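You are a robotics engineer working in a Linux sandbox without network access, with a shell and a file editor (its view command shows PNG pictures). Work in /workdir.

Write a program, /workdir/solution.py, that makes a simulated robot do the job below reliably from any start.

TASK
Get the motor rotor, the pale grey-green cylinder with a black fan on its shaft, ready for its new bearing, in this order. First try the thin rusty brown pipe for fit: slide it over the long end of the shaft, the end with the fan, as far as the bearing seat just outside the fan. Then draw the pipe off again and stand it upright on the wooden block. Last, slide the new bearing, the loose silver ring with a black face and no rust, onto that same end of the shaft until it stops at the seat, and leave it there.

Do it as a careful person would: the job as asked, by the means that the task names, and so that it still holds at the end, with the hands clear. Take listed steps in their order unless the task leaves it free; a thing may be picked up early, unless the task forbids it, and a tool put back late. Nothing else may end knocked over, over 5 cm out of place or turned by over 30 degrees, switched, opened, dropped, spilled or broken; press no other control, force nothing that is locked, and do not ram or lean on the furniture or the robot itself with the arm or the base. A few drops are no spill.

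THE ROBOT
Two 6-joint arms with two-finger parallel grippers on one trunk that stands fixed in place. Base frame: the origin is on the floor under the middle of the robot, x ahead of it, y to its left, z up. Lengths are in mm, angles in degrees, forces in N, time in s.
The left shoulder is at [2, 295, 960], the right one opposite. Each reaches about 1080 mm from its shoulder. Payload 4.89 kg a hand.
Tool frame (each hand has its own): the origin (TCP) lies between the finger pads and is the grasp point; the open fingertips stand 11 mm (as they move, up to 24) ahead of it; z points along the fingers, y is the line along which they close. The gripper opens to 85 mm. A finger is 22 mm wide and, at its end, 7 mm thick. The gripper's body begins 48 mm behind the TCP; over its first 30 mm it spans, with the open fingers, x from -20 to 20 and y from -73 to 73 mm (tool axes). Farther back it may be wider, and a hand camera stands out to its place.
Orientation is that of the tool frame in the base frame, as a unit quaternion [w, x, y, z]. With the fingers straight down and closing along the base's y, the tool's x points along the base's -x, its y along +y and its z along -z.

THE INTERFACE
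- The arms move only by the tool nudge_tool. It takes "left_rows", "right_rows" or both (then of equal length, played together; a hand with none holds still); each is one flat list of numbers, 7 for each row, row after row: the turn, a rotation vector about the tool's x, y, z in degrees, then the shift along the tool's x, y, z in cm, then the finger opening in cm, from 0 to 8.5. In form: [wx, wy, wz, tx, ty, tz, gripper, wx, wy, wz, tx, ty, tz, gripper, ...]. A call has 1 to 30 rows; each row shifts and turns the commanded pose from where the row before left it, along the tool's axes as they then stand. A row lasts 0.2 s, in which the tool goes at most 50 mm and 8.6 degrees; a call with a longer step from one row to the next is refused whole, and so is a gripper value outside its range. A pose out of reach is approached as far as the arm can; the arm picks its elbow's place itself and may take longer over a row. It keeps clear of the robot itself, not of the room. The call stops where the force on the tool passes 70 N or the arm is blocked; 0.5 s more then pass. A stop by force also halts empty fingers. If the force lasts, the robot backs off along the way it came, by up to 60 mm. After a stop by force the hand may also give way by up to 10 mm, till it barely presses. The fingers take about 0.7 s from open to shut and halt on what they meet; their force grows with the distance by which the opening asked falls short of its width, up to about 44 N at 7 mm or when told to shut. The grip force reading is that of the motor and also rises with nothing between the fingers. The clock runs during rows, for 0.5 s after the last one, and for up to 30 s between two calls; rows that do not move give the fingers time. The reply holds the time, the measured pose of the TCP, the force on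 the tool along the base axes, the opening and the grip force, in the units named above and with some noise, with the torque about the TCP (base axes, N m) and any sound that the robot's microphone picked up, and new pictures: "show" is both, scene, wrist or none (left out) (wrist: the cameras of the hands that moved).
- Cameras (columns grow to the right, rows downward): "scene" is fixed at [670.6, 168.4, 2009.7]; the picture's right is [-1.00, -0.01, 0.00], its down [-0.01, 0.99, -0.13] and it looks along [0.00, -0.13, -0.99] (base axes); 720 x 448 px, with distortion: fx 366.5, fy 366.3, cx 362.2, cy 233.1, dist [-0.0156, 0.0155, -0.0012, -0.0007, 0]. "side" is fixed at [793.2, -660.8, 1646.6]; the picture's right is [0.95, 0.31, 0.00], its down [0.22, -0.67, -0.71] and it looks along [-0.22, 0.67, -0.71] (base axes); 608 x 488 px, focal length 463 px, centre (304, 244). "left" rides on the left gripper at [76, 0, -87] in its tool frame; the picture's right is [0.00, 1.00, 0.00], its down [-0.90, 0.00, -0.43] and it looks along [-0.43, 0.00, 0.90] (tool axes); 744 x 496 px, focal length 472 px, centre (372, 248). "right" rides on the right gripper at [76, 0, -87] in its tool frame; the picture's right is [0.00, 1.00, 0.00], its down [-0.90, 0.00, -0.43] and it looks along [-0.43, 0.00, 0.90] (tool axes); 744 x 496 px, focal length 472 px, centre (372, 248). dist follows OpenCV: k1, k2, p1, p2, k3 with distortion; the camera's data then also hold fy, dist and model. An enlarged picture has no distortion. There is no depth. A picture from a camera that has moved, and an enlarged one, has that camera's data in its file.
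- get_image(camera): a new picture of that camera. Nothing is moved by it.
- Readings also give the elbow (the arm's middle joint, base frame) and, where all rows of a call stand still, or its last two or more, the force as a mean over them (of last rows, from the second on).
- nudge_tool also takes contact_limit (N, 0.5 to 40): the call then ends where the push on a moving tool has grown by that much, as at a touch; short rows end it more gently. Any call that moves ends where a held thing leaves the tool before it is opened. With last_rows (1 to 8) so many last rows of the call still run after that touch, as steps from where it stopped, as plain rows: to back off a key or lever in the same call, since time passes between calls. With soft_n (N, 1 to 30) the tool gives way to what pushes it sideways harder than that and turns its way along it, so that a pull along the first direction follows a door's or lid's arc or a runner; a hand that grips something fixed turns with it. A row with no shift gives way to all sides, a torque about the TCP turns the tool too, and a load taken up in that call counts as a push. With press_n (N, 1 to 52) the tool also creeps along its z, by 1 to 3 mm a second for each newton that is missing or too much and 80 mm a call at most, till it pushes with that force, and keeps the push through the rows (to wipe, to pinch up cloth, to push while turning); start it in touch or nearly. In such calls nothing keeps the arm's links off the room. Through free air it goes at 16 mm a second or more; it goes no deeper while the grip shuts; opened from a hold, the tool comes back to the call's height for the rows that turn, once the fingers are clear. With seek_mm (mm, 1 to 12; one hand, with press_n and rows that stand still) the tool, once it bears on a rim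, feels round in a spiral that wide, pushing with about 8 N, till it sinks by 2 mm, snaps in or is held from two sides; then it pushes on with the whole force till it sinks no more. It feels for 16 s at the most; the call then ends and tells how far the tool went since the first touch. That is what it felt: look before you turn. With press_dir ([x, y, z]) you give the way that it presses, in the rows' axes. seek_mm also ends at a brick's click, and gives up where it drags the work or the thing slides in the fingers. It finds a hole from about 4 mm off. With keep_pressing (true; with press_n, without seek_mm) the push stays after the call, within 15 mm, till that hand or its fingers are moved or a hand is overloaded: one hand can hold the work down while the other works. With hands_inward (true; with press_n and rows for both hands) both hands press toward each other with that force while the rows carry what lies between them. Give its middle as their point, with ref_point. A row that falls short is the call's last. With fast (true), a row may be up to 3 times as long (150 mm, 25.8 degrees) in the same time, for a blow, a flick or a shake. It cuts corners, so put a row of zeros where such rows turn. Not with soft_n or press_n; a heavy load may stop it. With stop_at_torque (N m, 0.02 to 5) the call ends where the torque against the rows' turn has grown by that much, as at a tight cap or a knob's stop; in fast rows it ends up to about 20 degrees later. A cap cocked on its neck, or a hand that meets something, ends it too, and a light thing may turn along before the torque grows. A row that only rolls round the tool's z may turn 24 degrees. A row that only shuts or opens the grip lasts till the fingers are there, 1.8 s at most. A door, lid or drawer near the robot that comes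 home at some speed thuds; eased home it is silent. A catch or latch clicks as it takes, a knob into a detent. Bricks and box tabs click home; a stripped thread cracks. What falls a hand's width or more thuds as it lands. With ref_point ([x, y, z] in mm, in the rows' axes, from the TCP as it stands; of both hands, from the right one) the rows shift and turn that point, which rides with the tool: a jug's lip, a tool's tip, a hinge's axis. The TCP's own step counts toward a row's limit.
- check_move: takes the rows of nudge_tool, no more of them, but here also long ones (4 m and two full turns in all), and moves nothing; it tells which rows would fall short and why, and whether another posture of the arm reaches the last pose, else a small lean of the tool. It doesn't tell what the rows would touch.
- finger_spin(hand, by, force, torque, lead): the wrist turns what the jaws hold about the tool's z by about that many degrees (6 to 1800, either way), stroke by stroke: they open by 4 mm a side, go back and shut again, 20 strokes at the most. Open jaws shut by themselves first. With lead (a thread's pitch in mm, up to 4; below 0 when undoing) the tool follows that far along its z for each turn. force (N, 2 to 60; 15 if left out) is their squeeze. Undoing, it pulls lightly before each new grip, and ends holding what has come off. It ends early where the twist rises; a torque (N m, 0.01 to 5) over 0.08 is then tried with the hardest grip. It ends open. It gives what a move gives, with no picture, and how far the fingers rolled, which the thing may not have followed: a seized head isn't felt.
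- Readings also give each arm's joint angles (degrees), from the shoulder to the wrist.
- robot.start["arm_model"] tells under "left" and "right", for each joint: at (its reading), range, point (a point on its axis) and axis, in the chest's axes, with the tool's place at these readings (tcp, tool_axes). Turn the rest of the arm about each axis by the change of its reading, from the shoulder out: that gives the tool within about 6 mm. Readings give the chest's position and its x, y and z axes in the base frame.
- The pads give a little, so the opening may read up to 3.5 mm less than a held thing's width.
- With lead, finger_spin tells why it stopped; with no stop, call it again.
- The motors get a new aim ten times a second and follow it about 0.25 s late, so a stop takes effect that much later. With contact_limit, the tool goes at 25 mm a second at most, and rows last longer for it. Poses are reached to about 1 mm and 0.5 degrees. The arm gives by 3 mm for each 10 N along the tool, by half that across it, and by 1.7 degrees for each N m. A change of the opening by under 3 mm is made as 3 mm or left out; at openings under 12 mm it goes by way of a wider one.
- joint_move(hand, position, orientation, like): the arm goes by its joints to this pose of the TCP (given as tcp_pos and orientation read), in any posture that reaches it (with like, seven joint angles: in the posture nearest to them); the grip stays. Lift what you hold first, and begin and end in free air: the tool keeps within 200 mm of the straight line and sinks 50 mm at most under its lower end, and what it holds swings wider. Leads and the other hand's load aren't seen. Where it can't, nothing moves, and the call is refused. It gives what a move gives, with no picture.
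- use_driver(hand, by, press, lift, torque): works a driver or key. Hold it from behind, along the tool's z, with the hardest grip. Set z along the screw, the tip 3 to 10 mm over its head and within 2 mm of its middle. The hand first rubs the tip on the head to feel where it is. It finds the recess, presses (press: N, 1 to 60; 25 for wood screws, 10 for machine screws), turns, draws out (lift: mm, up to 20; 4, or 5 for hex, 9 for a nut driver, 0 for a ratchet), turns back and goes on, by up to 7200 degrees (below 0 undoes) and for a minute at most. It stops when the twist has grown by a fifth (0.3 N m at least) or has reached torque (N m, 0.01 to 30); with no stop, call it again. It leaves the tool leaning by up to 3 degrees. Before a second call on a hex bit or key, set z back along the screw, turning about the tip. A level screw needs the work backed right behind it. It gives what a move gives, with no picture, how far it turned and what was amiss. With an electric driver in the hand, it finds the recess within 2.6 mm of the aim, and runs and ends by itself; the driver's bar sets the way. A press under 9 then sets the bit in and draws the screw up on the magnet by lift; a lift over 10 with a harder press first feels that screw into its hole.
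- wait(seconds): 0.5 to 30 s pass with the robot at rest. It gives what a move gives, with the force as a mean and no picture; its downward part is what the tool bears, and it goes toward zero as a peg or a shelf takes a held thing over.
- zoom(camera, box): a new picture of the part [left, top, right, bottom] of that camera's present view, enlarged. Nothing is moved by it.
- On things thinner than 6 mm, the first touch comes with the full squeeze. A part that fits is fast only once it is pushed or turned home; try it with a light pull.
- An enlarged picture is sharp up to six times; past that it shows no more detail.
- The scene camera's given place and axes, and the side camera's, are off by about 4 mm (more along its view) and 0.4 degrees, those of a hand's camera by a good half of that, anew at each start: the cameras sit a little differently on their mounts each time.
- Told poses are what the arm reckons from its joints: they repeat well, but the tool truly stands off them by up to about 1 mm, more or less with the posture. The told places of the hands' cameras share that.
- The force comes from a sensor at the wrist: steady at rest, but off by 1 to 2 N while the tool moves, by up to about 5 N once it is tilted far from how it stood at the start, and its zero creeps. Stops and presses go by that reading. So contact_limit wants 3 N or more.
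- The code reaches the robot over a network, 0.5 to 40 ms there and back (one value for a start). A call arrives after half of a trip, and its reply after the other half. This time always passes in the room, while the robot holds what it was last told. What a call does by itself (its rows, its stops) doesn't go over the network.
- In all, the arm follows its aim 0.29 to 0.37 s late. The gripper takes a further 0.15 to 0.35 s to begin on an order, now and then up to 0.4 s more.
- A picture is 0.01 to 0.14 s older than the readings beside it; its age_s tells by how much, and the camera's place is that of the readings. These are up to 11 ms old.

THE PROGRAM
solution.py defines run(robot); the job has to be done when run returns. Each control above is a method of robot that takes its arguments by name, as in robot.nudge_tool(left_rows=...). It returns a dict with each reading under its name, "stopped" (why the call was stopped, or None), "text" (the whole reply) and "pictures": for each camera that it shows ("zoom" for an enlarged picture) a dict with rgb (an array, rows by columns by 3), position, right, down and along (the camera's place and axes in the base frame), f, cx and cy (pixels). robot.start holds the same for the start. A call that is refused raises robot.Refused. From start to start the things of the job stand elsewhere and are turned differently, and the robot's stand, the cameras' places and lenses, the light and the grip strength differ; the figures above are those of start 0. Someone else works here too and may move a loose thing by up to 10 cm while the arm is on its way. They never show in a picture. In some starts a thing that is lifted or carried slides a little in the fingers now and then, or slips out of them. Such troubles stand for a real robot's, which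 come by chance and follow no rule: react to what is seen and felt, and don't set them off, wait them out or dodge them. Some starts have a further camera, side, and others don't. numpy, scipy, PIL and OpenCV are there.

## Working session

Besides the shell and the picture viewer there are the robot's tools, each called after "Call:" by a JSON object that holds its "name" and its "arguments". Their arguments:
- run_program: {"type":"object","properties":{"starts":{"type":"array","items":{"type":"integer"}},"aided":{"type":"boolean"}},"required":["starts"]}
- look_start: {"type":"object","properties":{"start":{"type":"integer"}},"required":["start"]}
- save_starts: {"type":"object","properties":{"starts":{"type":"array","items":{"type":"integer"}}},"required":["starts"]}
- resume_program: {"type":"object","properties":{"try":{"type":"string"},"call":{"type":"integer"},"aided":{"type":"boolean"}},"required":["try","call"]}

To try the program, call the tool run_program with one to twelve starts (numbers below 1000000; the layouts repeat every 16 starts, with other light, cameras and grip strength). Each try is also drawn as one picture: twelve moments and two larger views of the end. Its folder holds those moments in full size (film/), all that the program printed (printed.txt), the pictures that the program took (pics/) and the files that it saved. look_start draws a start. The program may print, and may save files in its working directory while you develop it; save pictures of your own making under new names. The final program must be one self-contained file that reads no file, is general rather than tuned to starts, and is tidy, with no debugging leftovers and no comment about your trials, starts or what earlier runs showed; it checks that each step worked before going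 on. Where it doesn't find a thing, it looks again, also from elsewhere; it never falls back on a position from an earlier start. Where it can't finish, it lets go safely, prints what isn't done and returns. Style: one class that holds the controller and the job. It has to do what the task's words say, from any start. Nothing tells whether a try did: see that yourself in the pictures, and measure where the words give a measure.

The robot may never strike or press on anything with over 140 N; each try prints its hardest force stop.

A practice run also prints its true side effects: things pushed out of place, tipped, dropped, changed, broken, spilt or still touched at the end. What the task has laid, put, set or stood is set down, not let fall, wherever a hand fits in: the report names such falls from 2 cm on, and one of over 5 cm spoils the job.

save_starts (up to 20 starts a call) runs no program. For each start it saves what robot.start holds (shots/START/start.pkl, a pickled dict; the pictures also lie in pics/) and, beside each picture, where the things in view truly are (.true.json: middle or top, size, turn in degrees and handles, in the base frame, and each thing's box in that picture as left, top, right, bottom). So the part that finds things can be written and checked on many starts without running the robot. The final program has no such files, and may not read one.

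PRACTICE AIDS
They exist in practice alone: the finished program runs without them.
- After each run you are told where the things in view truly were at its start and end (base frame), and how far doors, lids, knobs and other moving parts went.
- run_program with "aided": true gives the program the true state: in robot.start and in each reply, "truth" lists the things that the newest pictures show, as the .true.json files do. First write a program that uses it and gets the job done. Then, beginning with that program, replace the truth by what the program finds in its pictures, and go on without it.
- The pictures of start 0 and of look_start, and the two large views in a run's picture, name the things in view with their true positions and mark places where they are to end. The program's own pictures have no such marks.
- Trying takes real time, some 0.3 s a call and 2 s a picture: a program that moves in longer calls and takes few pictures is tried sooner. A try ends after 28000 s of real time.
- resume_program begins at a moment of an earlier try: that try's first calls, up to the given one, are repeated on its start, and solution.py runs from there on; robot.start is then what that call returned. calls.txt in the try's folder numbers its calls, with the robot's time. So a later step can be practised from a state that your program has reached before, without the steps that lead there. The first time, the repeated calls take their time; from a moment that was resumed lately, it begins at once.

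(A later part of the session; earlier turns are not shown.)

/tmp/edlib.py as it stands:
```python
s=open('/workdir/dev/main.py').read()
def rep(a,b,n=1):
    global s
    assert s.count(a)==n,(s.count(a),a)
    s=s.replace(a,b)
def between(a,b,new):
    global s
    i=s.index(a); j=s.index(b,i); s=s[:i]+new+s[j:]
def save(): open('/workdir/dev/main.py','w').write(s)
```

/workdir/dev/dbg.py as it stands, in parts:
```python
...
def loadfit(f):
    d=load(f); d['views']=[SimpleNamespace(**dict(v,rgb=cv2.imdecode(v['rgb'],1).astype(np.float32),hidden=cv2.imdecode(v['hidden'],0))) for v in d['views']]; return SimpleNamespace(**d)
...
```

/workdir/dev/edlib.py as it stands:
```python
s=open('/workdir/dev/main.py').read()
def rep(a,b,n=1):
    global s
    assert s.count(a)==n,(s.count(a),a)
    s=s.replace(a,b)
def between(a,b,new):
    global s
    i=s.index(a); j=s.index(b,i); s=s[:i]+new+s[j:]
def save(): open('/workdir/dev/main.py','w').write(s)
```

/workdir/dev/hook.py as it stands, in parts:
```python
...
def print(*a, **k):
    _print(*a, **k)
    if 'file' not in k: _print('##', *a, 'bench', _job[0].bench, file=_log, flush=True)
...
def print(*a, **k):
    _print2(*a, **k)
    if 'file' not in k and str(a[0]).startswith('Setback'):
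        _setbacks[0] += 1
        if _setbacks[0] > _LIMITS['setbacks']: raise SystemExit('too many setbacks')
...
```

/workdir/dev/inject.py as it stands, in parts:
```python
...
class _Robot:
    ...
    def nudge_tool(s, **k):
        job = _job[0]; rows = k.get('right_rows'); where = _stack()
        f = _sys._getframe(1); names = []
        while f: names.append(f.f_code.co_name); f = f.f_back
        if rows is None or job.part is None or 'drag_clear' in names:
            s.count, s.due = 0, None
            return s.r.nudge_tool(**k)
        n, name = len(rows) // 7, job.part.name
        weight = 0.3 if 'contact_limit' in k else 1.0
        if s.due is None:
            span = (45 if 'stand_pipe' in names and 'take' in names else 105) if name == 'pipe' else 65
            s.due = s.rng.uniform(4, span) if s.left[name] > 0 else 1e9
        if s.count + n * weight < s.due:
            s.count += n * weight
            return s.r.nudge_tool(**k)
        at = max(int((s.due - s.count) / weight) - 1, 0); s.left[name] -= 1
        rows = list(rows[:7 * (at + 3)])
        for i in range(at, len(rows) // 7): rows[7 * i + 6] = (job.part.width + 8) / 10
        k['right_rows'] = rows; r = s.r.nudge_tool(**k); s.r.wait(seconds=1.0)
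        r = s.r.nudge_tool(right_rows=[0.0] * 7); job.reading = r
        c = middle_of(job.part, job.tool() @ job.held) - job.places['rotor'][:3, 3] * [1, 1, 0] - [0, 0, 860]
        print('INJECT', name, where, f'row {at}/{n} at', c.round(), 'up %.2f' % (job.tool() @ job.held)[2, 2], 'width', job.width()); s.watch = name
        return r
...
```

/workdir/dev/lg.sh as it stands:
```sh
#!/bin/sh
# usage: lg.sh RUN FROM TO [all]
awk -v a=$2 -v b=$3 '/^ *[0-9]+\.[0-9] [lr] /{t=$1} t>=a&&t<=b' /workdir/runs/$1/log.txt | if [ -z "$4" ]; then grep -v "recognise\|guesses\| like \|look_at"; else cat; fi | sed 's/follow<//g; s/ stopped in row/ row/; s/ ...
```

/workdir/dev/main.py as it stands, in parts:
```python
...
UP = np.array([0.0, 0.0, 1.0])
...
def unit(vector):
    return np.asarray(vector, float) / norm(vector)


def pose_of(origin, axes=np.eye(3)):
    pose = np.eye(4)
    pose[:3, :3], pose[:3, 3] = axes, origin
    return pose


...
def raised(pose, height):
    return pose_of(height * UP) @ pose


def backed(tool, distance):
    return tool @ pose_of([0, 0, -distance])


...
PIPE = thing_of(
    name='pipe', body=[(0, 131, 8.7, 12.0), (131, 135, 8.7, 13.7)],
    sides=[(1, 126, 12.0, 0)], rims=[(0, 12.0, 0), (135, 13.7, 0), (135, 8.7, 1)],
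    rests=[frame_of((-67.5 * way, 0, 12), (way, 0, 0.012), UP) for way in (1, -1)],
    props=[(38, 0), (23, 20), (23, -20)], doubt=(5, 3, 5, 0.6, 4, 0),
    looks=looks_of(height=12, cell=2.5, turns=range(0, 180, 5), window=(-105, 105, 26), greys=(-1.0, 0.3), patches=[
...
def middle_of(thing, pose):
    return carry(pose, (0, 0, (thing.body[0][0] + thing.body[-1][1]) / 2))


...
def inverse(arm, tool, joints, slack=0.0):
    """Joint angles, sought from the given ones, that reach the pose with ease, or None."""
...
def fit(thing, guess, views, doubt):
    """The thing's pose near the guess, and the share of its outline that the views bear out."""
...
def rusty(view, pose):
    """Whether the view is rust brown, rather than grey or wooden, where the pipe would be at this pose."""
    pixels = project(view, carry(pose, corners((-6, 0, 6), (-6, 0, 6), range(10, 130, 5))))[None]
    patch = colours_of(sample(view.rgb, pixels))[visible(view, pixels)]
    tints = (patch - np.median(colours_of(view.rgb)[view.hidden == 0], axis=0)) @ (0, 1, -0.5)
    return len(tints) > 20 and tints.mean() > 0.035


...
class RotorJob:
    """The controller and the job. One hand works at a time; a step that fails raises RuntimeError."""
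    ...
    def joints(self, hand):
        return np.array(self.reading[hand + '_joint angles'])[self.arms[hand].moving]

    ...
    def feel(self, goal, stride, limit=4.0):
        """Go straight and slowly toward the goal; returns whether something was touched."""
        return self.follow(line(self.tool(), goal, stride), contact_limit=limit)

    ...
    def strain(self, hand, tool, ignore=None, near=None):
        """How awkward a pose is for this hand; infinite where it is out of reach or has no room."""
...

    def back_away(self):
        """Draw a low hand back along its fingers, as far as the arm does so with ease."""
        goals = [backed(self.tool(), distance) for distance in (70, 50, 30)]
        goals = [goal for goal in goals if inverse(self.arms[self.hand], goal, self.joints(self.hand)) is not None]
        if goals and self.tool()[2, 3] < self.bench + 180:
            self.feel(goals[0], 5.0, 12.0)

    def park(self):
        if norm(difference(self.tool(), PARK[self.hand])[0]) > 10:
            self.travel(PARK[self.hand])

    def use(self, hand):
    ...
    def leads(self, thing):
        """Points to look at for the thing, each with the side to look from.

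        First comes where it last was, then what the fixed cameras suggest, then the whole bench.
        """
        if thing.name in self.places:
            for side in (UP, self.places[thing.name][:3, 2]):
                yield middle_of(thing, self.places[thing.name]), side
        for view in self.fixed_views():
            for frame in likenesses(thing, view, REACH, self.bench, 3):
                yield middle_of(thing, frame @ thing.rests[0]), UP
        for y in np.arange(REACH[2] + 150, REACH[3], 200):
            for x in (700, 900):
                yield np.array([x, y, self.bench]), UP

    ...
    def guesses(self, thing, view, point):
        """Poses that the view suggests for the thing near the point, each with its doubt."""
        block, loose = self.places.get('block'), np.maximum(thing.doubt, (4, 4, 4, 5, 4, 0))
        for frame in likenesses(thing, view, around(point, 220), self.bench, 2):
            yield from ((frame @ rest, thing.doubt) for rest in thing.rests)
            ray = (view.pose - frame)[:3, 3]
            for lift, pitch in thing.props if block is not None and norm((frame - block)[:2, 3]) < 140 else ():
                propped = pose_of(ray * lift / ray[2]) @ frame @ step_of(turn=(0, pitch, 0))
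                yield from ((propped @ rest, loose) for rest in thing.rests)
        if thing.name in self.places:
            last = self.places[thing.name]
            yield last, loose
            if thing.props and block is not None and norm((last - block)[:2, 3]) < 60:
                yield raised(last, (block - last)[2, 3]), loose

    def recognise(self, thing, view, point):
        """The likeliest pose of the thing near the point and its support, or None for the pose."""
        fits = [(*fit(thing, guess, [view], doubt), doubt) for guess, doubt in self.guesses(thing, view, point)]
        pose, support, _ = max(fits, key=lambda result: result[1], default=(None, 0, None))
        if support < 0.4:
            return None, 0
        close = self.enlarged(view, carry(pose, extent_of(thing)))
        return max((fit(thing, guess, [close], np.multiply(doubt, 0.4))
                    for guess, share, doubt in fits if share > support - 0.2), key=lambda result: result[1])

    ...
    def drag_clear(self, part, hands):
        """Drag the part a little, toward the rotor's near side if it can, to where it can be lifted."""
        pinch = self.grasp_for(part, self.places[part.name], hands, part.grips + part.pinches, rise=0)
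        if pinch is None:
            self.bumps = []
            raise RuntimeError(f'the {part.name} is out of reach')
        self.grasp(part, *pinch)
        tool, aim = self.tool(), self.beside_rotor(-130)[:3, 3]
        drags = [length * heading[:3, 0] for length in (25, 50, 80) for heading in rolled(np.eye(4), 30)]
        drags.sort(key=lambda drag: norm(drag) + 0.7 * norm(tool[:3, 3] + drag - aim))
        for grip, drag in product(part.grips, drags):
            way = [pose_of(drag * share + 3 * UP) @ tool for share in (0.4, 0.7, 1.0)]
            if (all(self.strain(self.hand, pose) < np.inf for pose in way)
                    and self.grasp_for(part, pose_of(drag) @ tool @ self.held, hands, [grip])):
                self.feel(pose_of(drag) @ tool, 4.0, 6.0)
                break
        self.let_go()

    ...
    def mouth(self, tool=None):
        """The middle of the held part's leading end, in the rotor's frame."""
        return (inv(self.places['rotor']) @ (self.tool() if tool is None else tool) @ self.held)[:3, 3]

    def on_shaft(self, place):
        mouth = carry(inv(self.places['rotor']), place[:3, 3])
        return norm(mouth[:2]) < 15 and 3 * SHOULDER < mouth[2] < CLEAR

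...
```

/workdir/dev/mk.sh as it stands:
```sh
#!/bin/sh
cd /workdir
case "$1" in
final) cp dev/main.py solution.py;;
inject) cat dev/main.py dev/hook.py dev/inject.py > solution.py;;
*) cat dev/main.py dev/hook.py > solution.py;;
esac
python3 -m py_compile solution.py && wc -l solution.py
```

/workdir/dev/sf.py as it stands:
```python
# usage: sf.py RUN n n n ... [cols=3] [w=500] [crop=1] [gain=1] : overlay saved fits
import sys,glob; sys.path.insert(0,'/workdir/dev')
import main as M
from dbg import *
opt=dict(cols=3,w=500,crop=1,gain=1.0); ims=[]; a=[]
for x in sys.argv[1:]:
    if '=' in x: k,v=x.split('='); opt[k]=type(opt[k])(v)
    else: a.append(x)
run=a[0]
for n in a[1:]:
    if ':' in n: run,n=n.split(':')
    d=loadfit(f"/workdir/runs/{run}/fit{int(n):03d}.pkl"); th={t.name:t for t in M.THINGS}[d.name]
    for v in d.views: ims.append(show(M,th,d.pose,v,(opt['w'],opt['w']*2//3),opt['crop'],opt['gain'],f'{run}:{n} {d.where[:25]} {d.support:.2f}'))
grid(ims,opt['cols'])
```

```bash
cd /workdir/dev; export OMP_NUM_THREADS=1; python3 - <<'EOF'
from edlib import *
rep("""        fits = [(*fit(thing, guess, [view], doubt), doubt) for guess, doubt in self.guesses(thing, view, point)]
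""","""        fits = [(*fit(thing, guess, [view], doubt), doubt) for guess, doubt in self.guesses(thing, view, point)]
        fits = [result for result in fits if thing is not PIPE or rusty(view, result[0])]
""")
rep("""                yield raised(last, (block - last)[2, 3]), loose
""","""                yield raised(last, (block - last)[2, 3]), loose
        if thing.name in self.sources and norm(point - self.places['rotor'][:3, 3]) < 140:
            yield from ((self.places['rotor'] @ pose_of((0, 0, station)), loose) for station in range(-12, 40, 12))
""")
rep("""        First comes where it last was, then what the fixed cameras suggest, then the whole bench.
""","""        First comes where it last was, then the shaft, then what the fixed cameras suggest, then the whole bench.
""")
rep("""                yield middle_of(thing, self.places[thing.name]), side
""","""                yield middle_of(thing, self.places[thing.name]), side
        if thing.name in self.sources:
            yield self.places['rotor'][:3, 3], self.places['rotor'][:3, 2]
""")
between("    def back_away(self):","    def park(self):",'''    def back_away(self):
        """Draw a low hand back along its fingers, or up and toward the robot where the arm lacks reach for that."""
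        tool, arm = self.tool(), self.arms[self.hand]
        inward = unit((arm.points[0] - tool[:3, 3]) * [1, 1, 0])
        goals = [backed(tool, distance) for distance in (70, 50, 30)]
        goals += [pose_of(distance * inward + 60 * UP) @ tool for distance in (0, 20, 40, 60)]
        goals = [goal for goal in goals if inverse(arm, goal, self.joints(self.hand)) is not None]
        if goals and tool[2, 3] < self.bench + 180:
            self.feel(goals[0], 5.0, 12.0)

''')
rep("""            if (all(self.strain(self.hand, pose) < np.inf for pose in way)
""","""            if (all(self.strain(self.hand, pose) < np.inf for pose in [*way, backed(way[-1], 60)])
""")
save()
EOF
cat > t27.py <<'EOF'
import sys; sys.path.insert(0,'/workdir/dev')
import main as M, time
from dbg import *
for run,n,c in [('017_start1',44,(702,-302,910)),('017_start1',53,(702,-302,910)),('017_start1',85,(702,-302,910)),('017_start1',119,(554,502,872)),('017_start1',181,(554,440,872)),('015_start14',85,(788,-147,872))]:
    d=loadfit(f'/workdir/runs/{run}/fit{n:03d}.pkl'); job=M.RotorJob.__new__(M.RotorJob); job.places=d.places; job.bench=860.; job.sources={'pipe':0}
    v=d.views[0]; t=time.time()
    fits=[M.fit(M.PIPE,g,[v],dd) for g,dd in job.guesses(M.PIPE,v,np.array(c))]
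    print(run,n,len(fits),round(time.time()-t,1),[(M.middle_of(M.PIPE,p).round().tolist(),round(s,2),M.rusty(v,p)) for p,s in sorted(fits,key=lambda x:-x[1])[:3]])
EOF
python3 t27.py; dev=1; grep -n "LIES bearing\|INJECT" ../runs/017_start2/printed.txt | tail -3; ./lg.sh 017_start2 0 9999 all | grep -A40 "LIES bearing \[ -3" | grep "fit" | head -12
```

```text
017_start1 44 17 9.5 [([703.0, -305.0, 909.0], np.float64(0.88), np.True_), ([703.0, -305.0, 908.0], np.float64(0.78), np.True_), ([702.0, -305.0, 912.0], np.float64(0.68), np.True_)]
017_start1 53 17 9.0 [([703.0, -305.0, 909.0], np.float64(0.9), np.True_), ([701.0, -307.0, 917.0], np.float64(0.78), np.True_), ([702.0, -307.0, 911.0], np.float64(0.72), np.True_)]
017_start1 85 17 8.8 [([751.0, -233.0, 875.0], np.float64(0.31), np.True_), ([741.0, -251.0, 908.0], np.float64(0.31), np.False_), ([672.0, -311.0, 896.0], np.float64(0.31), np.False_)]
017_start1 119 3 1.7 [([565.0, 392.0, 873.0], np.float64(0.36), np.False_), ([565.0, 396.0, 872.0], np.float64(0.31), np.False_), ([706.0, -318.0, 965.0], 0.0, False)]
017_start1 181 3 2.1 [([553.0, 440.0, 871.0], np.float64(0.63), np.False_), ([565.0, 305.0, 872.0], np.float64(0.44), np.False_), ([564.0, 300.0, 873.0], np.float64(0.35), np.False_)]
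015_start14 85 10 5.8 [([788.0, -147.0, 872.0], np.float64(0.85), np.True_), ([788.0, -147.0, 873.0], np.float64(0.84), np.True_), ([788.0, -147.0, 871.0], np.float64(0.54), np.True_)]
20:INJECT bearing follow<follow<feel row 0/14 at [ -0. -26.  66.] up 0.16 width 39.6
21:INJECT bearing follow<follow<travel row 0/28 at [ -1. -26. 110.] up 0.16 width 0.0
23:LIES bearing [ -3. -17.  64.] tilt 100 yaw 151.0
 fit187 rotor recognise<find<find s=0.73 at [ 787.1 -186.6 920.2] z [-0.01,-0.986,0.165] moved [16.36 -1.7 6.65 -0.25 9.26]
 fit188 rotor recognise<find<find s=0.72 at [ 787.1 -186.6 920.2] z [-0.01,-0.986,0.166] moved [ 5.13 -1.87 7.76 -0.18 3.36]
 fit189 rotor recognise<find<find s=0.73 at [ 787.1 -186.6 920.2] z [-0.01,-0.986,0.166] moved [-6.17 -1.86 7.69 -0.18 -2.54]
 fit190 rotor recognise<find<find s=0.72 at [ 787.2 -186.5 920.1] z [-0.01,-0.986,0.166] moved [-17.39 -1.7 6.45 -0.23 -8.45]
 fit191 rotor recognise<find<find s=0.25 at [ 805.4 -175.5 915.3] z [0.172,-0.972,0.163] moved [-8.11 -4.99 -2.93 0.01 -3.9 ]
 fit192 rotor recognise<find<find s=0.22 at [808.6 -89.4 924.6] z [-0.017,0.986,0.163] moved [-7.35 1.54 14.3 0.02 -1. ]
 fit193 rotor recognise<find<find s=0.28 at [ 786.2 -113.1 919.2] z [-0.046,0.986,0.163] moved [ 6.3 -0.27 -7.97 -0.03 -5.27]
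 fit194 rotor recognise<find<find s=0.28 at [ 774.7 -106. 919.6] z [-0.286,0.944,0.163] moved [ 6.01 -1.44 1.78 -0. 2.8 ]
 fit195 rotor recognise<find<find s=0.27 at [ 767.8 -102.4 924. ] z [-0.429,0.888,0.163] moved [ 0.62 1.92 8.17 -0.02 5.73]
 fit196 rotor recognise<find<find s=0.28 at [ 768.4 -105.7 924.5] z [-0.426,0.89,0.162] moved [-9.81 3.03 4.61 0.07 -0.41]
 fit197 rotor recognise<find<find s=0.74 at [ 787.1 -186.6 920.3] z [-0.01,-0.986,0.168] moved [-2.2 -1.59 0.12 0.24 -0.94]
 fit198 rotor recognise<find<find s=0.66 at [ 787.1 -186.8 920.4] z [-0.011,-0.986,0.166] moved [-0.01 0.23 0.27 -0.02 -0.02]
```

```bash
cd /workdir/dev; export OMP_NUM_THREADS=1; ./lg.sh 017_start2 0 9999 all | grep -A400 "LIES bearing \[ -3" | grep "fit.* bearing" | head -14; python3 sf.py 017_start2 199 $(./lg.sh 017_start2 0 9999 all | grep -A400 "LIES bearing \[ -3" | grep -o "fit[0-9]* bearing" | head -8 | tr -dc '0-9\n' | sed -n '1p;3p;4p;6p;8p') crop=0
```

```text
 fit203 bearing recognise<find<find s=0.25 at [ 785.1 -201.5 970.2] z [-0.008,-0.98,0.198] moved [-4.28 0.93 -5.2 -1.63 -1.61]
 fit204 bearing recognise<find<find s=0.26 at [ 604.9 -222.9 860.2] z [-0.0,0.0,1.0] moved [-5.44 -1.38 1.44 -0. -0.01]
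 fit205 bearing recognise<find<find s=0.24 at [ 622. -242.9 895. ] z [-0.049,0.083,0.995] moved [-4.16 -2.67 -1.74 -4.77 -2.84]
 fit206 bearing recognise<find<find s=0.32 at [ 794.2 -201.8 973.2] z [0.104,-0.978,0.179] moved [ 3.62 6.11 -4.26 -2.37 4.87]
 fit207 bearing recognise<find<find s=0.00 at [ 789.1 -206.9 969. ] z [0.011,-0.987,0.163] moved [0. 0. 0. 0. 0.]
 fit208 bearing recognise<find<find s=0.00 at [ 789.1 -206.9 969. ] z [0.011,-0.987,0.163] moved [0. 0. 0. 0. 0.]
 fit209 bearing recognise<find<find s=0.25 at [ 786.8 -207. 968.2] z [-0.003,-0.986,0.164] moved [-1.91 -1.43 -0.09 0.18 -0.81]
 fit210 bearing recognise<find<find s=0.23 at [ 744.6 -205.1 859.4] z [-0.0,0.0,1.0] moved [-0.42 1.15 0.64 -0.02 -0.03]
 fit211 bearing recognise<find<find s=0.24 at [ 731.1 -228.5 894.8] z [0.065,0.153,0.986] moved [ 0.7 -0.18 -1.97 -8.81 3.74]
 fit212 bearing recognise<find<find s=0.25 at [ 788.7 -203. 971.3] z [0.046,-0.982,0.183] moved [-1.09 2.62 -3.44 -1.65 1.62]
 fit213 bearing recognise<find<find s=0.00 at [ 789.1 -206.9 969. ] z [0.011,-0.987,0.163] moved [0. 0. 0. 0. 0.]
 fit214 bearing recognise<find<find s=0.00 at [ 789.1 -206.9 969. ] z [0.011,-0.987,0.163] moved [0. 0. 0. 0. 0.]
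 fit215 bearing recognise<find<find s=0.00 at [ 789.1 -206.9 969. ] z [0.011,-0.987,0.163] moved [0. 0. 0. 0. 0.]
 fit216 bearing recognise<find<find s=0.36 at [1001.2 -123.8 858.8] z [-0.0,0.0,1.0] moved [-0.08 -0.01 0.03 -0.02 -0.02]
```

View /tmp/m.png

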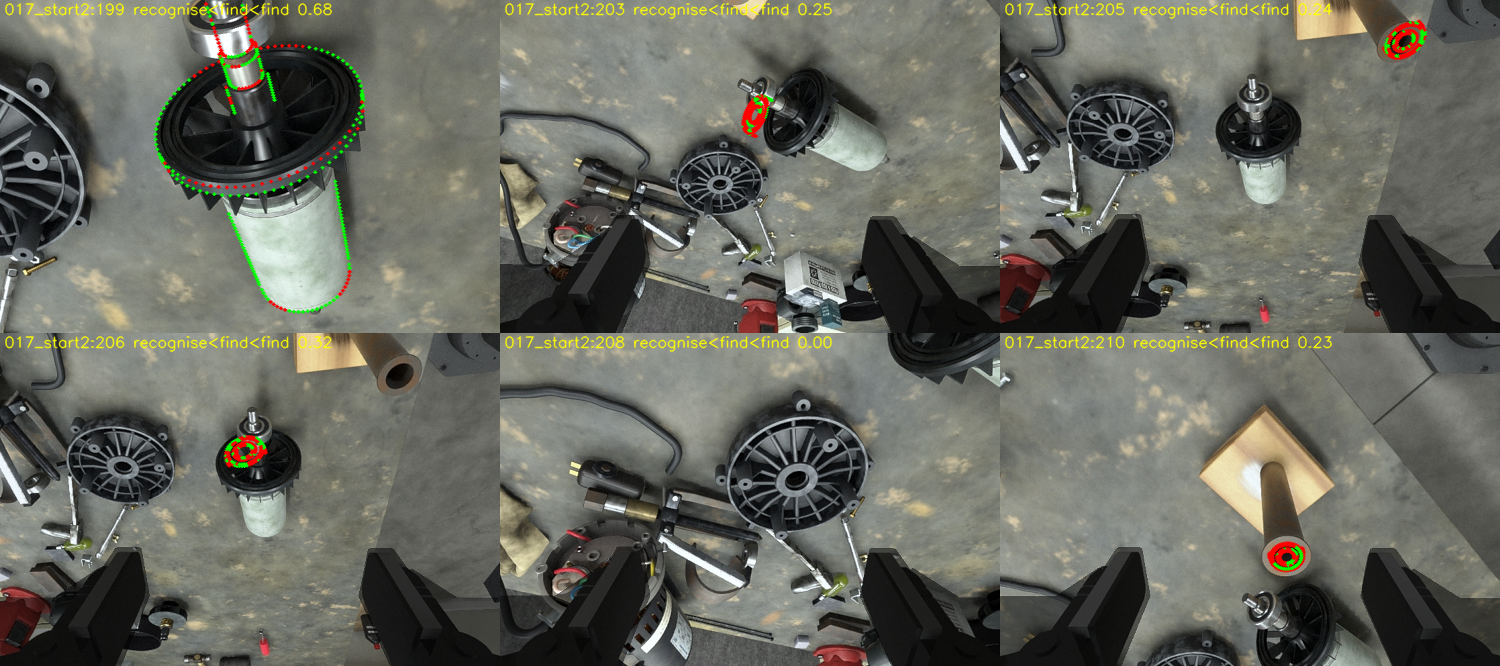

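```bash
cd /workdir/dev; export OMP_NUM_THREADS=1; cat > t28.py <<'EOF'
import sys; sys.path.insert(0,'/workdir/dev')
import main as M, time
from dbg import *
for run,n in [('017_start2',203),('017_start2',205),('017_start2',209),('017_start2',210)]:
    d=loadfit(f'/workdir/runs/{run}/fit{n:03d}.pkl'); job=M.RotorJob.__new__(M.RotorJob); job.places=d.places; job.bench=860.; job.sources={'bearing':0}
    v=d.views[0]; t=time.time(); R=d.places['rotor']
    fits=[M.fit(M.BEARING,g,[v],dd) for g,dd in job.guesses(M.BEARING,v,R[:3,3])]
    print(run,n,len(fits),round(time.time()-t,1),[((np.linalg.inv(R)@p)[:3,3].round(1).tolist(),round(float(s),2)) for p,s in sorted(fits,key=lambda x:-x[1])[:3]])
EOF
python3 t28.py
```

```text
017_start2 203 6 3.0 [([-3.4, 2.9, 12.4], 0.62), ([-0.6, -0.0, 10.2], 0.59), ([1.8, -2.7, 8.2], 0.56)]
017_start2 205 9 4.1 [([-2.4, 4.6, 15.2], 0.71), ([-0.9, 0.4, 11.0], 0.7), ([0.4, -4.0, 6.9], 0.66)]
017_start2 209 6 2.6 [([0.8, -0.5, 10.8], 0.71), ([1.1, -0.8, 11.3], 0.71), ([0.2, 0.2, 10.1], 0.67)]
017_start2 210 8 4.4 [([-1.5, 1.0, 11.1], 0.65), ([-5.0, 4.0, 14.9], 0.62), ([2.5, -2.6, 6.5], 0.6)]
```

```bash
cd /workdir/dev; export OMP_NUM_THREADS=1; python3 - <<'EOF'
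from edlib import *
rep("""            yield from ((self.places['rotor'] @ pose_of((0, 0, station)), loose) for station in range(-12, 40, 12))
""","""            for station in range(-12, 40, 12):
                yield self.places['rotor'] @ pose_of((0, 0, station)), (1.5, 1.5, 5, 4, 4, 0)
""")
save()
t=open('inject.py').read()
t=t.replace("s.left[name] -= 1\n","s.left[name] -= 1; s.count, s.due = 0, None\n")
t=t.replace("        n, name = len(rows)","        if job.on_shaft(job.tool() @ job.held) and job.mouth()[2] < 45 or 'set_down' in names and 'contact_limit' in k:\n            return s.r.nudge_tool(**k)\n        n, name = len(rows)")
open('inject.py','w').write(t)
EOF
python3 t28.py; awk 'length>120' main.py; python3 kin.py 0 5 9 2>&1 | tail -12; ./mk.sh inject
```

```text
017_start2 203 6 3.2 [([-0.7, 0.1, 10.4], 0.62), ([-0.4, -0.3, 10.1], 0.59), ([0.4, -0.9, 9.4], 0.57)]
017_start2 205 9 4.9 [([-1.3, 1.5, 12.7], 0.72), ([-1.0, 0.7, 11.6], 0.71), ([-0.7, -0.1, 10.6], 0.69)]
017_start2 209 6 3.0 [([0.4, 0.0, 10.7], 0.71), ([0.4, -0.0, 11.0], 0.69), ([0.1, 0.2, 10.0], 0.67)]
017_start2 210 8 4.0 [([-1.7, 1.1, 11.7], 0.65), ([-1.1, 0.6, 10.8], 0.64), ([-0.4, 0.0, 10.0], 0.63)]
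0 ok t=138 pr n=86 high=32 top=93 from=[696.   1.] | bl n=56 high=0 top=45 from=[799. 443.] | br n=57 high=40 top=110 from=[715. -57.] []
5 ok t=135 pr n=71 high=18 top=93 from=[746.  50.] | bl n=52 high=0 top=45 from=[785. 459.] | br n=55 high=34 top=111 from=[765.  -7.] []
9 ok t=135 pr n=85 high=32 top=93 from=[696.   1.] | bl n=42 high=0 top=45 from=[698. 314.] | br n=57 high=40 top=110 from=[715. -57.] []
1296 solution.py
```

Call:
{"name": "run_program", "arguments": {"starts": [0,1,2,4,5,7,9,10,11,12], "aided": true}}

```text
start 0: the program ran to its end; ended at 495 s after 223 calls; force stops 0; side effects: none; picture: runs/018_start0/film.png
truly, at the start (base frame, mm): steel drift pipe middle [696.0, -67.0, 873.0], turned 0.0 degrees; front bearing seat top [840.0, -185.0, 922.0], turned -90.0 degrees; hardwood block top [740.0, -300.0, 898.0], turned -90.0 degrees; new bearing middle [799.0, 443.0, 866.0], turned -59.0 degrees
truly, at the end (base frame, mm): steel drift pipe middle [735.0, -297.0, 965.0], turned 119.0 degrees; front bearing seat top [840.0, -185.0, 922.0], turned -90.0 degrees; hardwood block top [740.0, -300.0, 898.0], turned -90.0 degrees; new bearing middle [840.0, -192.0, 923.0], turned -158.0 degrees
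truly, parts that move: upper puller jaw turns from -6 (shut) to 28 (open) degrees: 21 at the start, 21 to 21 on the way, 21 at the end; front puller jaw turns from -6 (shut) to 28 (open) degrees: -0.3 at the start, -0.3 to -0.3 on the way, -0.3 at the end; puller spindle slides from -60 (shut) to 2 (open) mm: 0 at the start, 0 to 0 on the way, 0 at the end; puller screw turns from -14400 (shut) to 480 (open) degrees: -0 at the start, -0 to -0 on the way, -0 at the end; rear puller jaw turns from -6 (shut) to 28 (open) degrees: -0 at the start, -0 to -0 on the way, -0 at the end; new bearing inner race turns from 0 (shut) to 360 (open) degrees: 0 at the start, 0 to 1.4 on the way, 1.4 at the end; shaft seal box lid turns from 0 (shut) to 150 (open) degrees: -0 at the start, -0 to -0 on the way, -0 at the end
Done: surveying the bench.
Setback: the pipe has left the fingers.
INJECT pipe follow<follow<travel row 7/30 at [-109.   37.   61.] up 0.06 width 0.0
Setback: the pipe has left the fingers.
LIES pipe [-114.   52.   13.] tilt 89 yaw -1.0
Done: trying the pipe on the shaft.
INJECT pipe follow<follow<travel row 0/2 at [-107. -114.  132.] up 1.00 width 31.6
LIES pipe [ -99. -138.  106.] tilt 18 yaw 120.0
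Done: standing the pipe on the block.
Setback: the bearing has left the fingers.
INJECT bearing follow<follow<travel row 3/25 at [-100.   82.   73.] up 1.00 width 0.0
Setback: the bearing has left the fingers.
LIES bearing [-103.  105.    6.] tilt 0 yaw -53.0
Done: sliding the bearing to its seat.
Done: seeing that the pipe still stands.

start 1: the program ran to its end; ended at 799 s after 355 calls; force stops 0; side effects: drift pipe was dropped, not set down; picture: runs/018_start1/film.png
truly, at the start (base frame, mm): steel drift pipe middle [646.0, -67.0, 873.0], turned 0.0 degrees; front bearing seat top [790.0, -185.0, 922.0], turned -90.0 degrees; hardwood block top [690.0, -300.0, 898.0], turned -90.0 degrees; new bearing middle [896.0, 423.0, 866.0], turned 111.0 degrees; hardwood block middle [690.0, -300.0, 879.0], turned -90.0 degrees; motor rotor middle [790.0, -95.0, 907.0], turned -90.0 degrees
truly, at the end (base frame, mm): steel drift pipe middle [709.0, -159.0, 873.0], turned 0.0 degrees; front bearing seat top [790.0, -185.0, 922.0], turned -90.0 degrees; hardwood block top [690.0, -300.0, 898.0], turned -90.0 degrees; new bearing middle [896.0, 423.0, 866.0], turned 111.0 degrees
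truly, parts that move: upper puller jaw turns from -6 (shut) to 28 (open) degrees: 21 at the start, 21 to 21 on the way, 21 at the end; front puller jaw turns from -6 (shut) to 28 (open) degrees: -0.3 at the start, -0.3 to -0.3 on the way, -0.3 at the end; puller spindle slides from -60 (shut) to 2 (open) mm: 0 at the start, 0 to 0 on the way, 0 at the end; puller screw turns from -14400 (shut) to 480 (open) degrees: -0 at the start, -0 to -0 on the way, -0 at the end; new bearing inner race turns from 0 (shut) to 360 (open) degrees: 0 at the start, 0 to 0 on the way, 0 at the end
Done: surveying the bench.
INJECT pipe follow<follow<travel row 12/30 at [-97. -22.  64.] up 0.08 width 0.0
Setback: the pipe has left the fingers.
LIES pipe [-53.  11.  13.] tilt 89 yaw 8.0
Setback: the pipe is out of reach.
DRAGGED [-41.  22.   1.]
DRAGGED [-13.  21.   1.]
Setback: the fingers did not get round the pipe.
DRAGGED [-13.  21.   5.]
INJECT pipe follow<follow<travel row 22/30 at [-79.  -4.  94.] up 0.11 width 0.0
Setback: the pipe has left the fingers.
LIES pipe [-82.  28.  13.] tilt 89 yaw 0.0
Setback: the fingers did not get round the pipe.
DRAGGED [ 0. -0.  0.]
DRAGGED [-0. -0.  0.]
DRAGGED [-0. -0.  1.]
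Setback: the pipe is hemmed in.
DRAGGED [-0. -0.  1.]
DRAGGED [-0. -0.  0.]
DRAGGED [-0. -0.  1.]
Setback: the pipe is hemmed in.
DRAGGED [-0. -0.  0.]
DRAGGED [-1. -0.  1.]
DRAGGED [-0. -0.  1.]
Setback: the pipe is hemmed in.
Not done: trying the pipe on the shaft.
Not done: standing the pipe on the block.
Not done: sliding the bearing to its seat.
Not done: seeing that the pipe still stands.

start 2: the program crashed; ended at 628 s after 282 calls; force stops 0; side effects: none; picture: runs/018_start2/film.png
truly, at the start (base frame, mm): steel drift pipe middle [646.0, -67.0, 873.0], turned 0.0 degrees; front bearing seat top [790.0, -185.0, 922.0], turned -90.0 degrees; hardwood block top [690.0, -300.0, 898.0], turned -90.0 degrees; new bearing middle [754.0, 488.0, 866.0], turned 88.0 degrees
truly, at the end (base frame, mm): steel drift pipe middle [681.0, -301.0, 965.0], turned 99.0 degrees; front bearing seat top [790.0, -185.0, 922.0], turned -90.0 degrees; hardwood block top [690.0, -300.0, 898.0], turned -90.0 degrees; new bearing middle [771.0, -254.0, 880.0], turned -11.0 degrees; motor rotor middle [790.0, -94.0, 907.0], turned -90.0 degrees; new bearing inner race middle [771.0, -254.0, 880.0], turned to 0.2 degrees (shut 0.0, open 360.0); pump seal plate middle [978.0, -145.0, 894.0], turned -105.0 degrees; flange nut middle [1001.0, -46.0, 863.0], turned -90.0 degrees; chrome cap nut middle [1007.0, -58.0, 868.0], turned -80.0 degrees; earth lug middle [1012.0, -73.0, 866.0], turned -75.0 degrees; long brass screw middle [1003.0, -36.0, 863.0], turned -166.0 degrees; hardwood block middle [690.0, -300.0, 879.0], turned -90.0 degrees; upper puller jaw middle [1093.0, -192.0, 936.0], turned to 21.0 degrees (shut -6.0, open 28.0); front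 puller jaw middle [1067.0, -193.0, 873.0], turned to -0.3 degrees (shut -6.0, open 28.0); puller spindle middle [1093.0, -179.0, 886.0], slid to 0.0 (shut -60.0, open 2.0); yellow zinc screw middle [1080.0, 41.0, 864.0], turned -30.0 degrees
truly, parts that move: upper puller jaw turns from -6 (shut) to 28 (open) degrees: 21 at the start, 21 to 21 on the way, 21 at the end; front puller jaw turns from -6 (shut) to 28 (open) degrees: -0.3 at the start, -0.3 to -0.3 on the way, -0.3 at the end; puller spindle slides from -60 (shut) to 2 (open) mm: 0 at the start, 0 to 0 on the way, 0 at the end; puller screw turns from -14400 (shut) to 480 (open) degrees: -0 at the start, -0 to -0 on the way, -0 at the end; rear puller jaw turns from -6 (shut) to 28 (open) degrees: -0 at the start, -0 to -0 on the way, -0 at the end; new bearing inner race turns from 0 (shut) to 360 (open) degrees: 0 at the start, 0 to 0.2 on the way, 0.2 at the end; bearing box lid turns from 0 (shut) to 150 (open) degrees: -0 at the start, -0 to -0 on the way, -0 at the end; shaft seal box lid turns from 0 (shut) to 150 (open) degrees: -0 at the start, -0 to -0 on the way, -0 at the end
Done: surveying the bench.
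INJECT pipe follow<follow<travel row 17/30 at [-108.   24.   62.] up 0.06 width 0.0
Setback: the pipe has left the fingers.
LIES pipe [-114.   52.   13.] tilt 89 yaw -3.0
Done: trying the pipe on the shaft.
Done: standing the pipe on the block.
Setback: the bearing has left the fingers.
INJECT bearing follow<follow<feel row 0/10 at [  1. -57.  71.] up 0.16 width 0.0
Setback: the bearing has left the fingers.
LIES bearing [-19. -68.  20.] tilt 90 yaw -11.0
Setback: the bearing was not found.
too many looks

start 4: the program ran to its end; ended at 668 s after 295 calls; force stops 0; side effects: none; picture: runs/018_start4/film.png
truly, at the start (base frame, mm): steel drift pipe middle [696.0, -117.0, 873.0], turned 0.0 degrees; front bearing seat top [840.0, -235.0, 922.0], turned -90.0 degrees; hardwood block top [740.0, -350.0, 898.0], turned -90.0 degrees; new bearing middle [671.0, 242.0, 866.0], turned 107.0 degrees; hardwood block middle [740.0, -350.0, 879.0], turned -90.0 degrees
truly, at the end (base frame, mm): steel drift pipe middle [730.0, -352.0, 965.0], turned -175.0 degrees; front bearing seat top [840.0, -235.0, 922.0], turned -90.0 degrees; hardwood block top [740.0, -350.0, 898.0], turned -90.0 degrees; new bearing middle [840.0, -241.0, 923.0], turned 4.0 degrees
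truly, parts that move: upper puller jaw turns from -6 (shut) to 28 (open) degrees: 21 at the start, 21 to 21 on the way, 21 at the end; front puller jaw turns from -6 (shut) to 28 (open) degrees: -0.3 at the start, -0.3 to -0.3 on the way, -0.3 at the end; puller spindle slides from -60 (shut) to 2 (open) mm: 0 at the start, 0 to 0 on the way, 0 at the end; new bearing inner race turns from 0 (shut) to 360 (open) degrees: 0 at the start, 0 to 2.4 on the way, 0.8 at the end; puller screw turns from -14400 (shut) to 480 (open) degrees: -0 at the start, -0 to -0 on the way, -0 at the end; rear puller jaw turns from -6 (shut) to 28 (open) degrees: -0 at the start, -0 to -0 on the way, -0 at the end; worn bearing inner race turns from 0 (shut) to 360 (open) degrees: 0 at the start, 0 to 0 on the way, 0 at the end
Done: surveying the bench.
INJECT pipe follow<follow<travel row 13/30 at [-93. -29.  65.] up 0.08 width 0.0
Setback: the pipe has left the fingers.
LIES pipe [-91.  -3.  32.] tilt 73 yaw -113.0
INJECT pipe follow<follow<travel row 13/19 at [ -23. -132.   72.] up 0.17 width 0.0
Setback: the pipe has left the fingers.
LIES pipe [ 186. -129.   13.] tilt 89 yaw 3.0
Setback: the pipe is out of reach.
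DRAGGED [-20.  11.   1.]
DRAGGED [-12.  20.   2.]
Done: trying the pipe on the shaft.
Done: standing the pipe on the block.
Setback: the bearing has left the fingers.
Setback: the bearing has left the fingers.
INJECT bearing follow<follow<travel row 21/30 at [-93. 113. 104.] up 1.00 width 0.0
Setback: the bearing has left the fingers.
LIES bearing [-98. 135.   6.] tilt 0 yaw 106.0
INJECT bearing follow<follow<travel row 16/28 at [-89. 115. 110.] up 1.00 width 0.0
Setback: the bearing has left the fingers.
LIES bearing [-80. 157.   6.] tilt 0 yaw 110.0
Done: sliding the bearing to its seat.
Done: seeing that the pipe still stands.

start 5: the program ran to its end; ended at 364 s after 158 calls; force stops 0; side effects: none; picture: runs/018_start5/film.png
truly, at the start (base frame, mm): steel drift pipe middle [746.0, -17.0, 873.0], turned 0.0 degrees; front bearing seat top [890.0, -135.0, 922.0], turned -90.0 degrees; hardwood block top [790.0, -250.0, 898.0], turned -90.0 degrees; new bearing middle [785.0, 459.0, 866.0], turned -164.0 degrees; new bearing inner race middle [785.0, 459.0, 866.0], turned to 0.0 degrees (shut 0.0, open 360.0)
truly, at the end (base frame, mm): steel drift pipe middle [781.0, -251.0, 965.0], turned -24.0 degrees; front bearing seat top [890.0, -135.0, 922.0], turned -90.0 degrees; hardwood block top [790.0, -250.0, 898.0], turned -90.0 degrees; new bearing middle [890.0, -141.0, 923.0], turned 141.0 degrees
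truly, parts that move: new bearing inner race turns from 0 (shut) to 360 (open) degrees: 0 at the start, -1.4 to 1.2 on the way, -1.4 at the end; upper puller jaw turns from -6 (shut) to 28 (open) degrees: 21 at the start, 21 to 21 on the way, 21 at the end; front puller jaw turns from -6 (shut) to 28 (open) degrees: -0.3 at the start, -0.3 to -0.3 on the way, -0.3 at the end; puller spindle slides from -60 (shut) to 2 (open) mm: 0 at the start, 0 to 0 on the way, 0 at the end; puller screw turns from -14400 (shut) to 480 (open) degrees: -0 at the start, -0 to -0 on the way, -0 at the end; rear puller jaw turns from -6 (shut) to 28 (open) degrees: -0 at the start, -0 to -0 on the way, -0 at the end
Done: surveying the bench.
INJECT pipe follow<follow<travel row 7/30 at [-109.   29.   61.] up 0.05 width 0.0
Setback: the pipe has left the fingers.
LIES pipe [-118.   58.   13.] tilt 89 yaw 2.0
Done: trying the pipe on the shaft.
Done: standing the pipe on the block.
Done: sliding the bearing to its seat.
Done: seeing that the pipe still stands.

start 7: the program ran to its end; ended at 282 s after 131 calls; force stops 0; side effects: none; picture: runs/018_start7/film.png
truly, at the start (base frame, mm): steel drift pipe middle [646.0, -67.0, 873.0], turned 0.0 degrees; front bearing seat top [790.0, -185.0, 922.0], turned -90.0 degrees; hardwood block top [690.0, -300.0, 898.0], turned -90.0 degrees; new bearing middle [664.0, 268.0, 866.0], turned 21.0 degrees; hardwood block middle [690.0, -300.0, 879.0], turned -90.0 degrees; new bearing inner race middle [664.0, 268.0, 866.0], turned to 0.0 degrees (shut 0.0, open 360.0)
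truly, at the end (base frame, mm): steel drift pipe middle [682.0, -301.0, 965.0], turned 115.0 degrees; front bearing seat top [790.0, -185.0, 922.0], turned -90.0 degrees; hardwood block top [690.0, -300.0, 898.0], turned -90.0 degrees; new bearing middle [790.0, -191.0, 923.0], turned -16.0 degrees
truly, parts that move: new bearing inner race turns from 0 (shut) to 360 (open) degrees: 0 at the start, -3.2 to 0 on the way, -2.5 at the end; upper puller jaw turns from -6 (shut) to 28 (open) degrees: 21 at the start, 21 to 21 on the way, 21 at the end; front puller jaw turns from -6 (shut) to 28 (open) degrees: -0.3 at the start, -0.3 to -0.3 on the way, -0.3 at the end; puller screw turns from -14400 (shut) to 480 (open) degrees: -0 at the start, -0 to -0 on the way, -0 at the end; puller spindle slides from -60 (shut) to 2 (open) mm: 0 at the start, 0 to 0 on the way, 0 at the end
Done: surveying the bench.
Done: trying the pipe on the shaft.
Done: standing the pipe on the block.
Done: sliding the bearing to its seat.
Done: seeing that the pipe still stands.

start 9: the program ran to its end; ended at 587 s after 260 calls; force stops 0; side effects: none; picture: runs/018_start9/film.png
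truly, at the start (base frame, mm): steel drift pipe middle [696.0, -67.0, 873.0], turned 0.0 degrees; front bearing seat top [840.0, -185.0, 922.0], turned -90.0 degrees; hardwood block top [740.0, -300.0, 898.0], turned -90.0 degrees; new bearing middle [698.0, 314.0, 866.0], turned -1.0 degrees
truly, at the end (base frame, mm): steel drift pipe middle [732.0, -302.0, 965.0], turned 62.0 degrees; front bearing seat top [840.0, -185.0, 922.0], turned -90.0 degrees; hardwood block top [740.0, -301.0, 898.0], turned -90.0 degrees; new bearing middle [840.0, -192.0, 922.0], turned -170.0 degrees
truly, parts that move: upper puller jaw turns from -6 (shut) to 28 (open) degrees: 21 at the start, 21 to 21 on the way, 21 at the end; front puller jaw turns from -6 (shut) to 28 (open) degrees: -0.3 at the start, -0.3 to -0.3 on the way, -0.3 at the end; new bearing inner race turns from 0 (shut) to 360 (open) degrees: 0 at the start, -1.7 to 0 on the way, -0.8 at the end; puller screw turns from -14400 (shut) to 480 (open) degrees: -0 at the start, -0 to -0 on the way, -0 at the end; puller spindle slides from -60 (shut) to 2 (open) mm: 0 at the start, 0 to 0 on the way, 0 at the end
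Done: surveying the bench.
INJECT pipe follow<follow<travel row 17/30 at [-80. -72.  67.] up 0.10 width 23.5
Setback: the hand did not get where it was sent.
Setback: the pipe has left the fingers.
LIES pipe [-149.  162.   13.] tilt 89 yaw -173.0
Done: trying the pipe on the shaft.
INJECT pipe follow<follow<travel row 0/30 at [ -18. -135.   92.] up 0.12 width 0.0
Setback: the pipe has left the fingers.
LIES pipe [   5. -120.   13.] tilt 89 yaw 180.0
DRAGGED [21. 12.  2.]
Done: standing the pipe on the block.
Setback: the bearing has left the fingers.
Setback: the bearing has left the fingers.
Setback: the bearing is not seen where it should be.
Done: sliding the bearing to its seat.
Done: seeing that the pipe still stands.

start 10: the program ran to its end; ended at 317 s after 111 calls; force stops 0; side effects: drift pipe is still touched; picture: runs/018_start10/film.png
truly, at the start (base frame, mm): steel drift pipe middle [696.0, -17.0, 873.0], turned 0.0 degrees; front bearing seat top [840.0, -135.0, 922.0], turned -90.0 degrees; hardwood block top [740.0, -250.0, 898.0], turned -90.0 degrees; new bearing middle [702.0, 365.0, 866.0], turned -58.0 degrees; new bearing inner race middle [702.0, 365.0, 866.0], turned to 0.0 degrees (shut 0.0, open 360.0)
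truly, at the end (base frame, mm): steel drift pipe middle [968.0, -194.0, 918.0], turned -160.0 degrees; front bearing seat top [840.0, -135.0, 922.0], turned -90.0 degrees; hardwood block top [740.0, -250.0, 898.0], turned -90.0 degrees; new bearing middle [702.0, 365.0, 866.0], turned -58.0 degrees; pump seal plate middle [1028.0, -95.0, 894.0], turned -105.0 degrees; steel spacer bar middle [1077.0, -108.0, 868.0], turned -105.0 degrees; front puller jaw middle [1117.0, -144.0, 873.0], turned to -0.3 degrees (shut -6.0, open 28.0); motor rotor middle [840.0, -45.0, 907.0], turned -90.0 degrees; earth lug middle [1062.0, -23.0, 866.0], turned -75.0 degrees; chrome cap nut middle [1057.0, -8.0, 868.0], turned -80.0 degrees; motor cord middle [1153.0, -334.0, 896.0]; flange nut middle [1051.0, 4.0, 863.0], turned -90.0 degrees; hardwood block middle [740.0, -250.0, 879.0], turned -90.0 degrees; long brass screw middle [1053.0, 14.0, 863.0], turned -166.0 degrees; ratchet wrench middle [1166.0, 1.0, 871.0], turned -115.0 degrees; yellow zinc screw middle [1130.0, 91.0, 864.0], turned -30.0 degrees
truly, parts that move: new bearing inner race turns from 0 (shut) to 360 (open) degrees: 0 at the start, 0 to 0 on the way, 0 at the end; upper puller jaw turns from -6 (shut) to 28 (open) degrees: 21 at the start, 21 to 21 on the way, 21 at the end; front puller jaw turns from -6 (shut) to 28 (open) degrees: -0.3 at the start, -0.3 to -0.3 on the way, -0.3 at the end; puller spindle slides from -60 (shut) to 2 (open) mm: 0 at the start, 0 to 0 on the way, 0 at the end; puller screw turns from -14400 (shut) to 480 (open) degrees: -0 at the start, -0 to -0 on the way, -0 at the end; rear puller jaw turns from -6 (shut) to 28 (open) degrees: -0 at the start, -0 to -0 on the way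, -0 at the end
Done: surveying the bench.
INJECT pipe follow<follow<travel row 23/30 at [ -33. -122.   71.] up 0.14 width 0.0
Setback: the pipe has left the fingers.
LIES pipe [126. -58.  13.] tilt 89 yaw -160.0
Setback: the pipe is out of reach.
Setback: the pipe is out of reach.
Setback: the pipe is out of reach.
Setback: the pipe is out of reach.
Setback: there is no free way for the hand.
Setback: there is no free way for the hand.
Setback: there is no free way for the hand.
Setback: there is no free way for the hand.
Setback: there is no free way for the hand.
Setback: there is no free way for the hand.
Not done: trying the pipe on the shaft.
Not done: standing the pipe on the block.
Not done: sliding the bearing to its seat.
Not done: seeing that the pipe still stands.
Not done: taking the hands away.

start 11: the program ran to its end; ended at 340 s after 149 calls; force stops 0; side effects: none; picture: runs/018_start11/film.png
truly, at the start (base frame, mm): steel drift pipe middle [696.0, -67.0, 873.0], turned 0.0 degrees; front bearing seat top [840.0, -185.0, 922.0], turned -90.0 degrees; hardwood block top [740.0, -300.0, 898.0], turned -90.0 degrees; new bearing middle [866.0, 291.0, 866.0], turned 74.0 degrees; hardwood block middle [740.0, -300.0, 879.0], turned -90.0 degrees
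truly, at the end (base frame, mm): steel drift pipe middle [730.0, -300.0, 965.0], turned 115.0 degrees; front bearing seat top [840.0, -185.0, 922.0], turned -90.0 degrees; hardwood block top [740.0, -300.0, 898.0], turned -90.0 degrees; new bearing middle [840.0, -191.0, 923.0], turned 1.0 degrees
truly, parts that move: upper puller jaw turns from -6 (shut) to 28 (open) degrees: 21 at the start, 21 to 21 on the way, 21 at the end; front puller jaw turns from -6 (shut) to 28 (open) degrees: -0.3 at the start, -0.3 to -0.3 on the way, -0.3 at the end; puller spindle slides from -60 (shut) to 2 (open) mm: 0 at the start, 0 to 0 on the way, 0 at the end; new bearing inner race turns from 0 (shut) to 360 (open) degrees: 0 at the start, -1.1 to 0.2 on the way, -1.1 at the end; puller screw turns from -14400 (shut) to 480 (open) degrees: -0 at the start, -0 to -0 on the way, -0 at the end; shaft seal box lid turns from 0 (shut) to 150 (open) degrees: -0 at the start, -0 to -0 on the way, -0 at the end; repair kit box lid turns from 0 (shut) to 150 (open) degrees: -0 at the start, -0 to -0 on the way, -0 at the end; bearing box lid turns from 0 (shut) to 150 (open) degrees: -0 at the start, -0 to -0 on the way, -0 at the end
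Done: surveying the bench.
Done: trying the pipe on the shaft.
Done: standing the pipe on the block.
Setback: the bearing is not seen where it should be.
Done: sliding the bearing to its seat.
Done: seeing that the pipe still stands.

start 12: the program ran to its end; ended at 426 s after 195 calls; force stops 0; side effects: none; picture: runs/018_start12/film.png
truly, at the start (base frame, mm): steel drift pipe middle [696.0, -117.0, 873.0], turned 0.0 degrees; front bearing seat top [840.0, -235.0, 922.0], turned -90.0 degrees; hardwood block top [740.0, -350.0, 898.0], turned -90.0 degrees; new bearing middle [830.0, 326.0, 866.0], turned -57.0 degrees; hardwood block middle [740.0, -350.0, 879.0], turned -90.0 degrees
truly, at the end (base frame, mm): steel drift pipe middle [733.0, -353.0, 965.0], turned 114.0 degrees; front bearing seat top [840.0, -235.0, 922.0], turned -90.0 degrees; hardwood block top [740.0, -352.0, 898.0], turned -90.0 degrees; new bearing middle [840.0, -242.0, 923.0], turned -174.0 degrees
truly, parts that move: puller screw turns from -14400 (shut) to 480 (open) degrees: -0 at the start, -0 to -0 on the way, -0 at the end; upper puller jaw turns from -6 (shut) to 28 (open) degrees: 21 at the start, 21 to 21 on the way, 21 at the end; front puller jaw turns from -6 (shut) to 28 (open) degrees: -0.3 at the start, -0.3 to -0.3 on the way, -0.3 at the end; puller spindle slides from -60 (shut) to 2 (open) mm: 0 at the start, 0 to 0 on the way, 0 at the end; new bearing inner race turns from 0 (shut) to 360 (open) degrees: 0 at the start, 0 to 2 on the way, 2 at the end; shaft seal box lid turns from 0 (shut) to 150 (open) degrees: -0 at the start, -0 to -0 on the way, -0 at the end; repair kit box lid turns from 0 (shut) to 150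 (open) degrees: -0 at the start, -0 to -0 on the way, -0 at the end; bearing box lid turns from 0 (shut) to 150 (open) degrees: -0 at the start, -0 to -0 on the way, -0 at the end
Done: surveying the bench.
INJECT pipe follow<follow<travel row 24/30 at [-93. -36.  66.] up 0.08 width 0.0
Setback: the pipe has left the fingers.
LIES pipe [-92. -12.  33.] tilt 72 yaw -63.0
Done: trying the pipe on the shaft.
Done: standing the pipe on the block.
INJECT bearing follow<follow<travel row 2/26 at [-111.  100.   75.] up 1.00 width 0.0
Setback: the bearing has left the fingers.
LIES bearing [-119.  117.    6.] tilt 0 yaw -102.0
Done: sliding the bearing to its seat.
Done: seeing that the pipe still stands.
```

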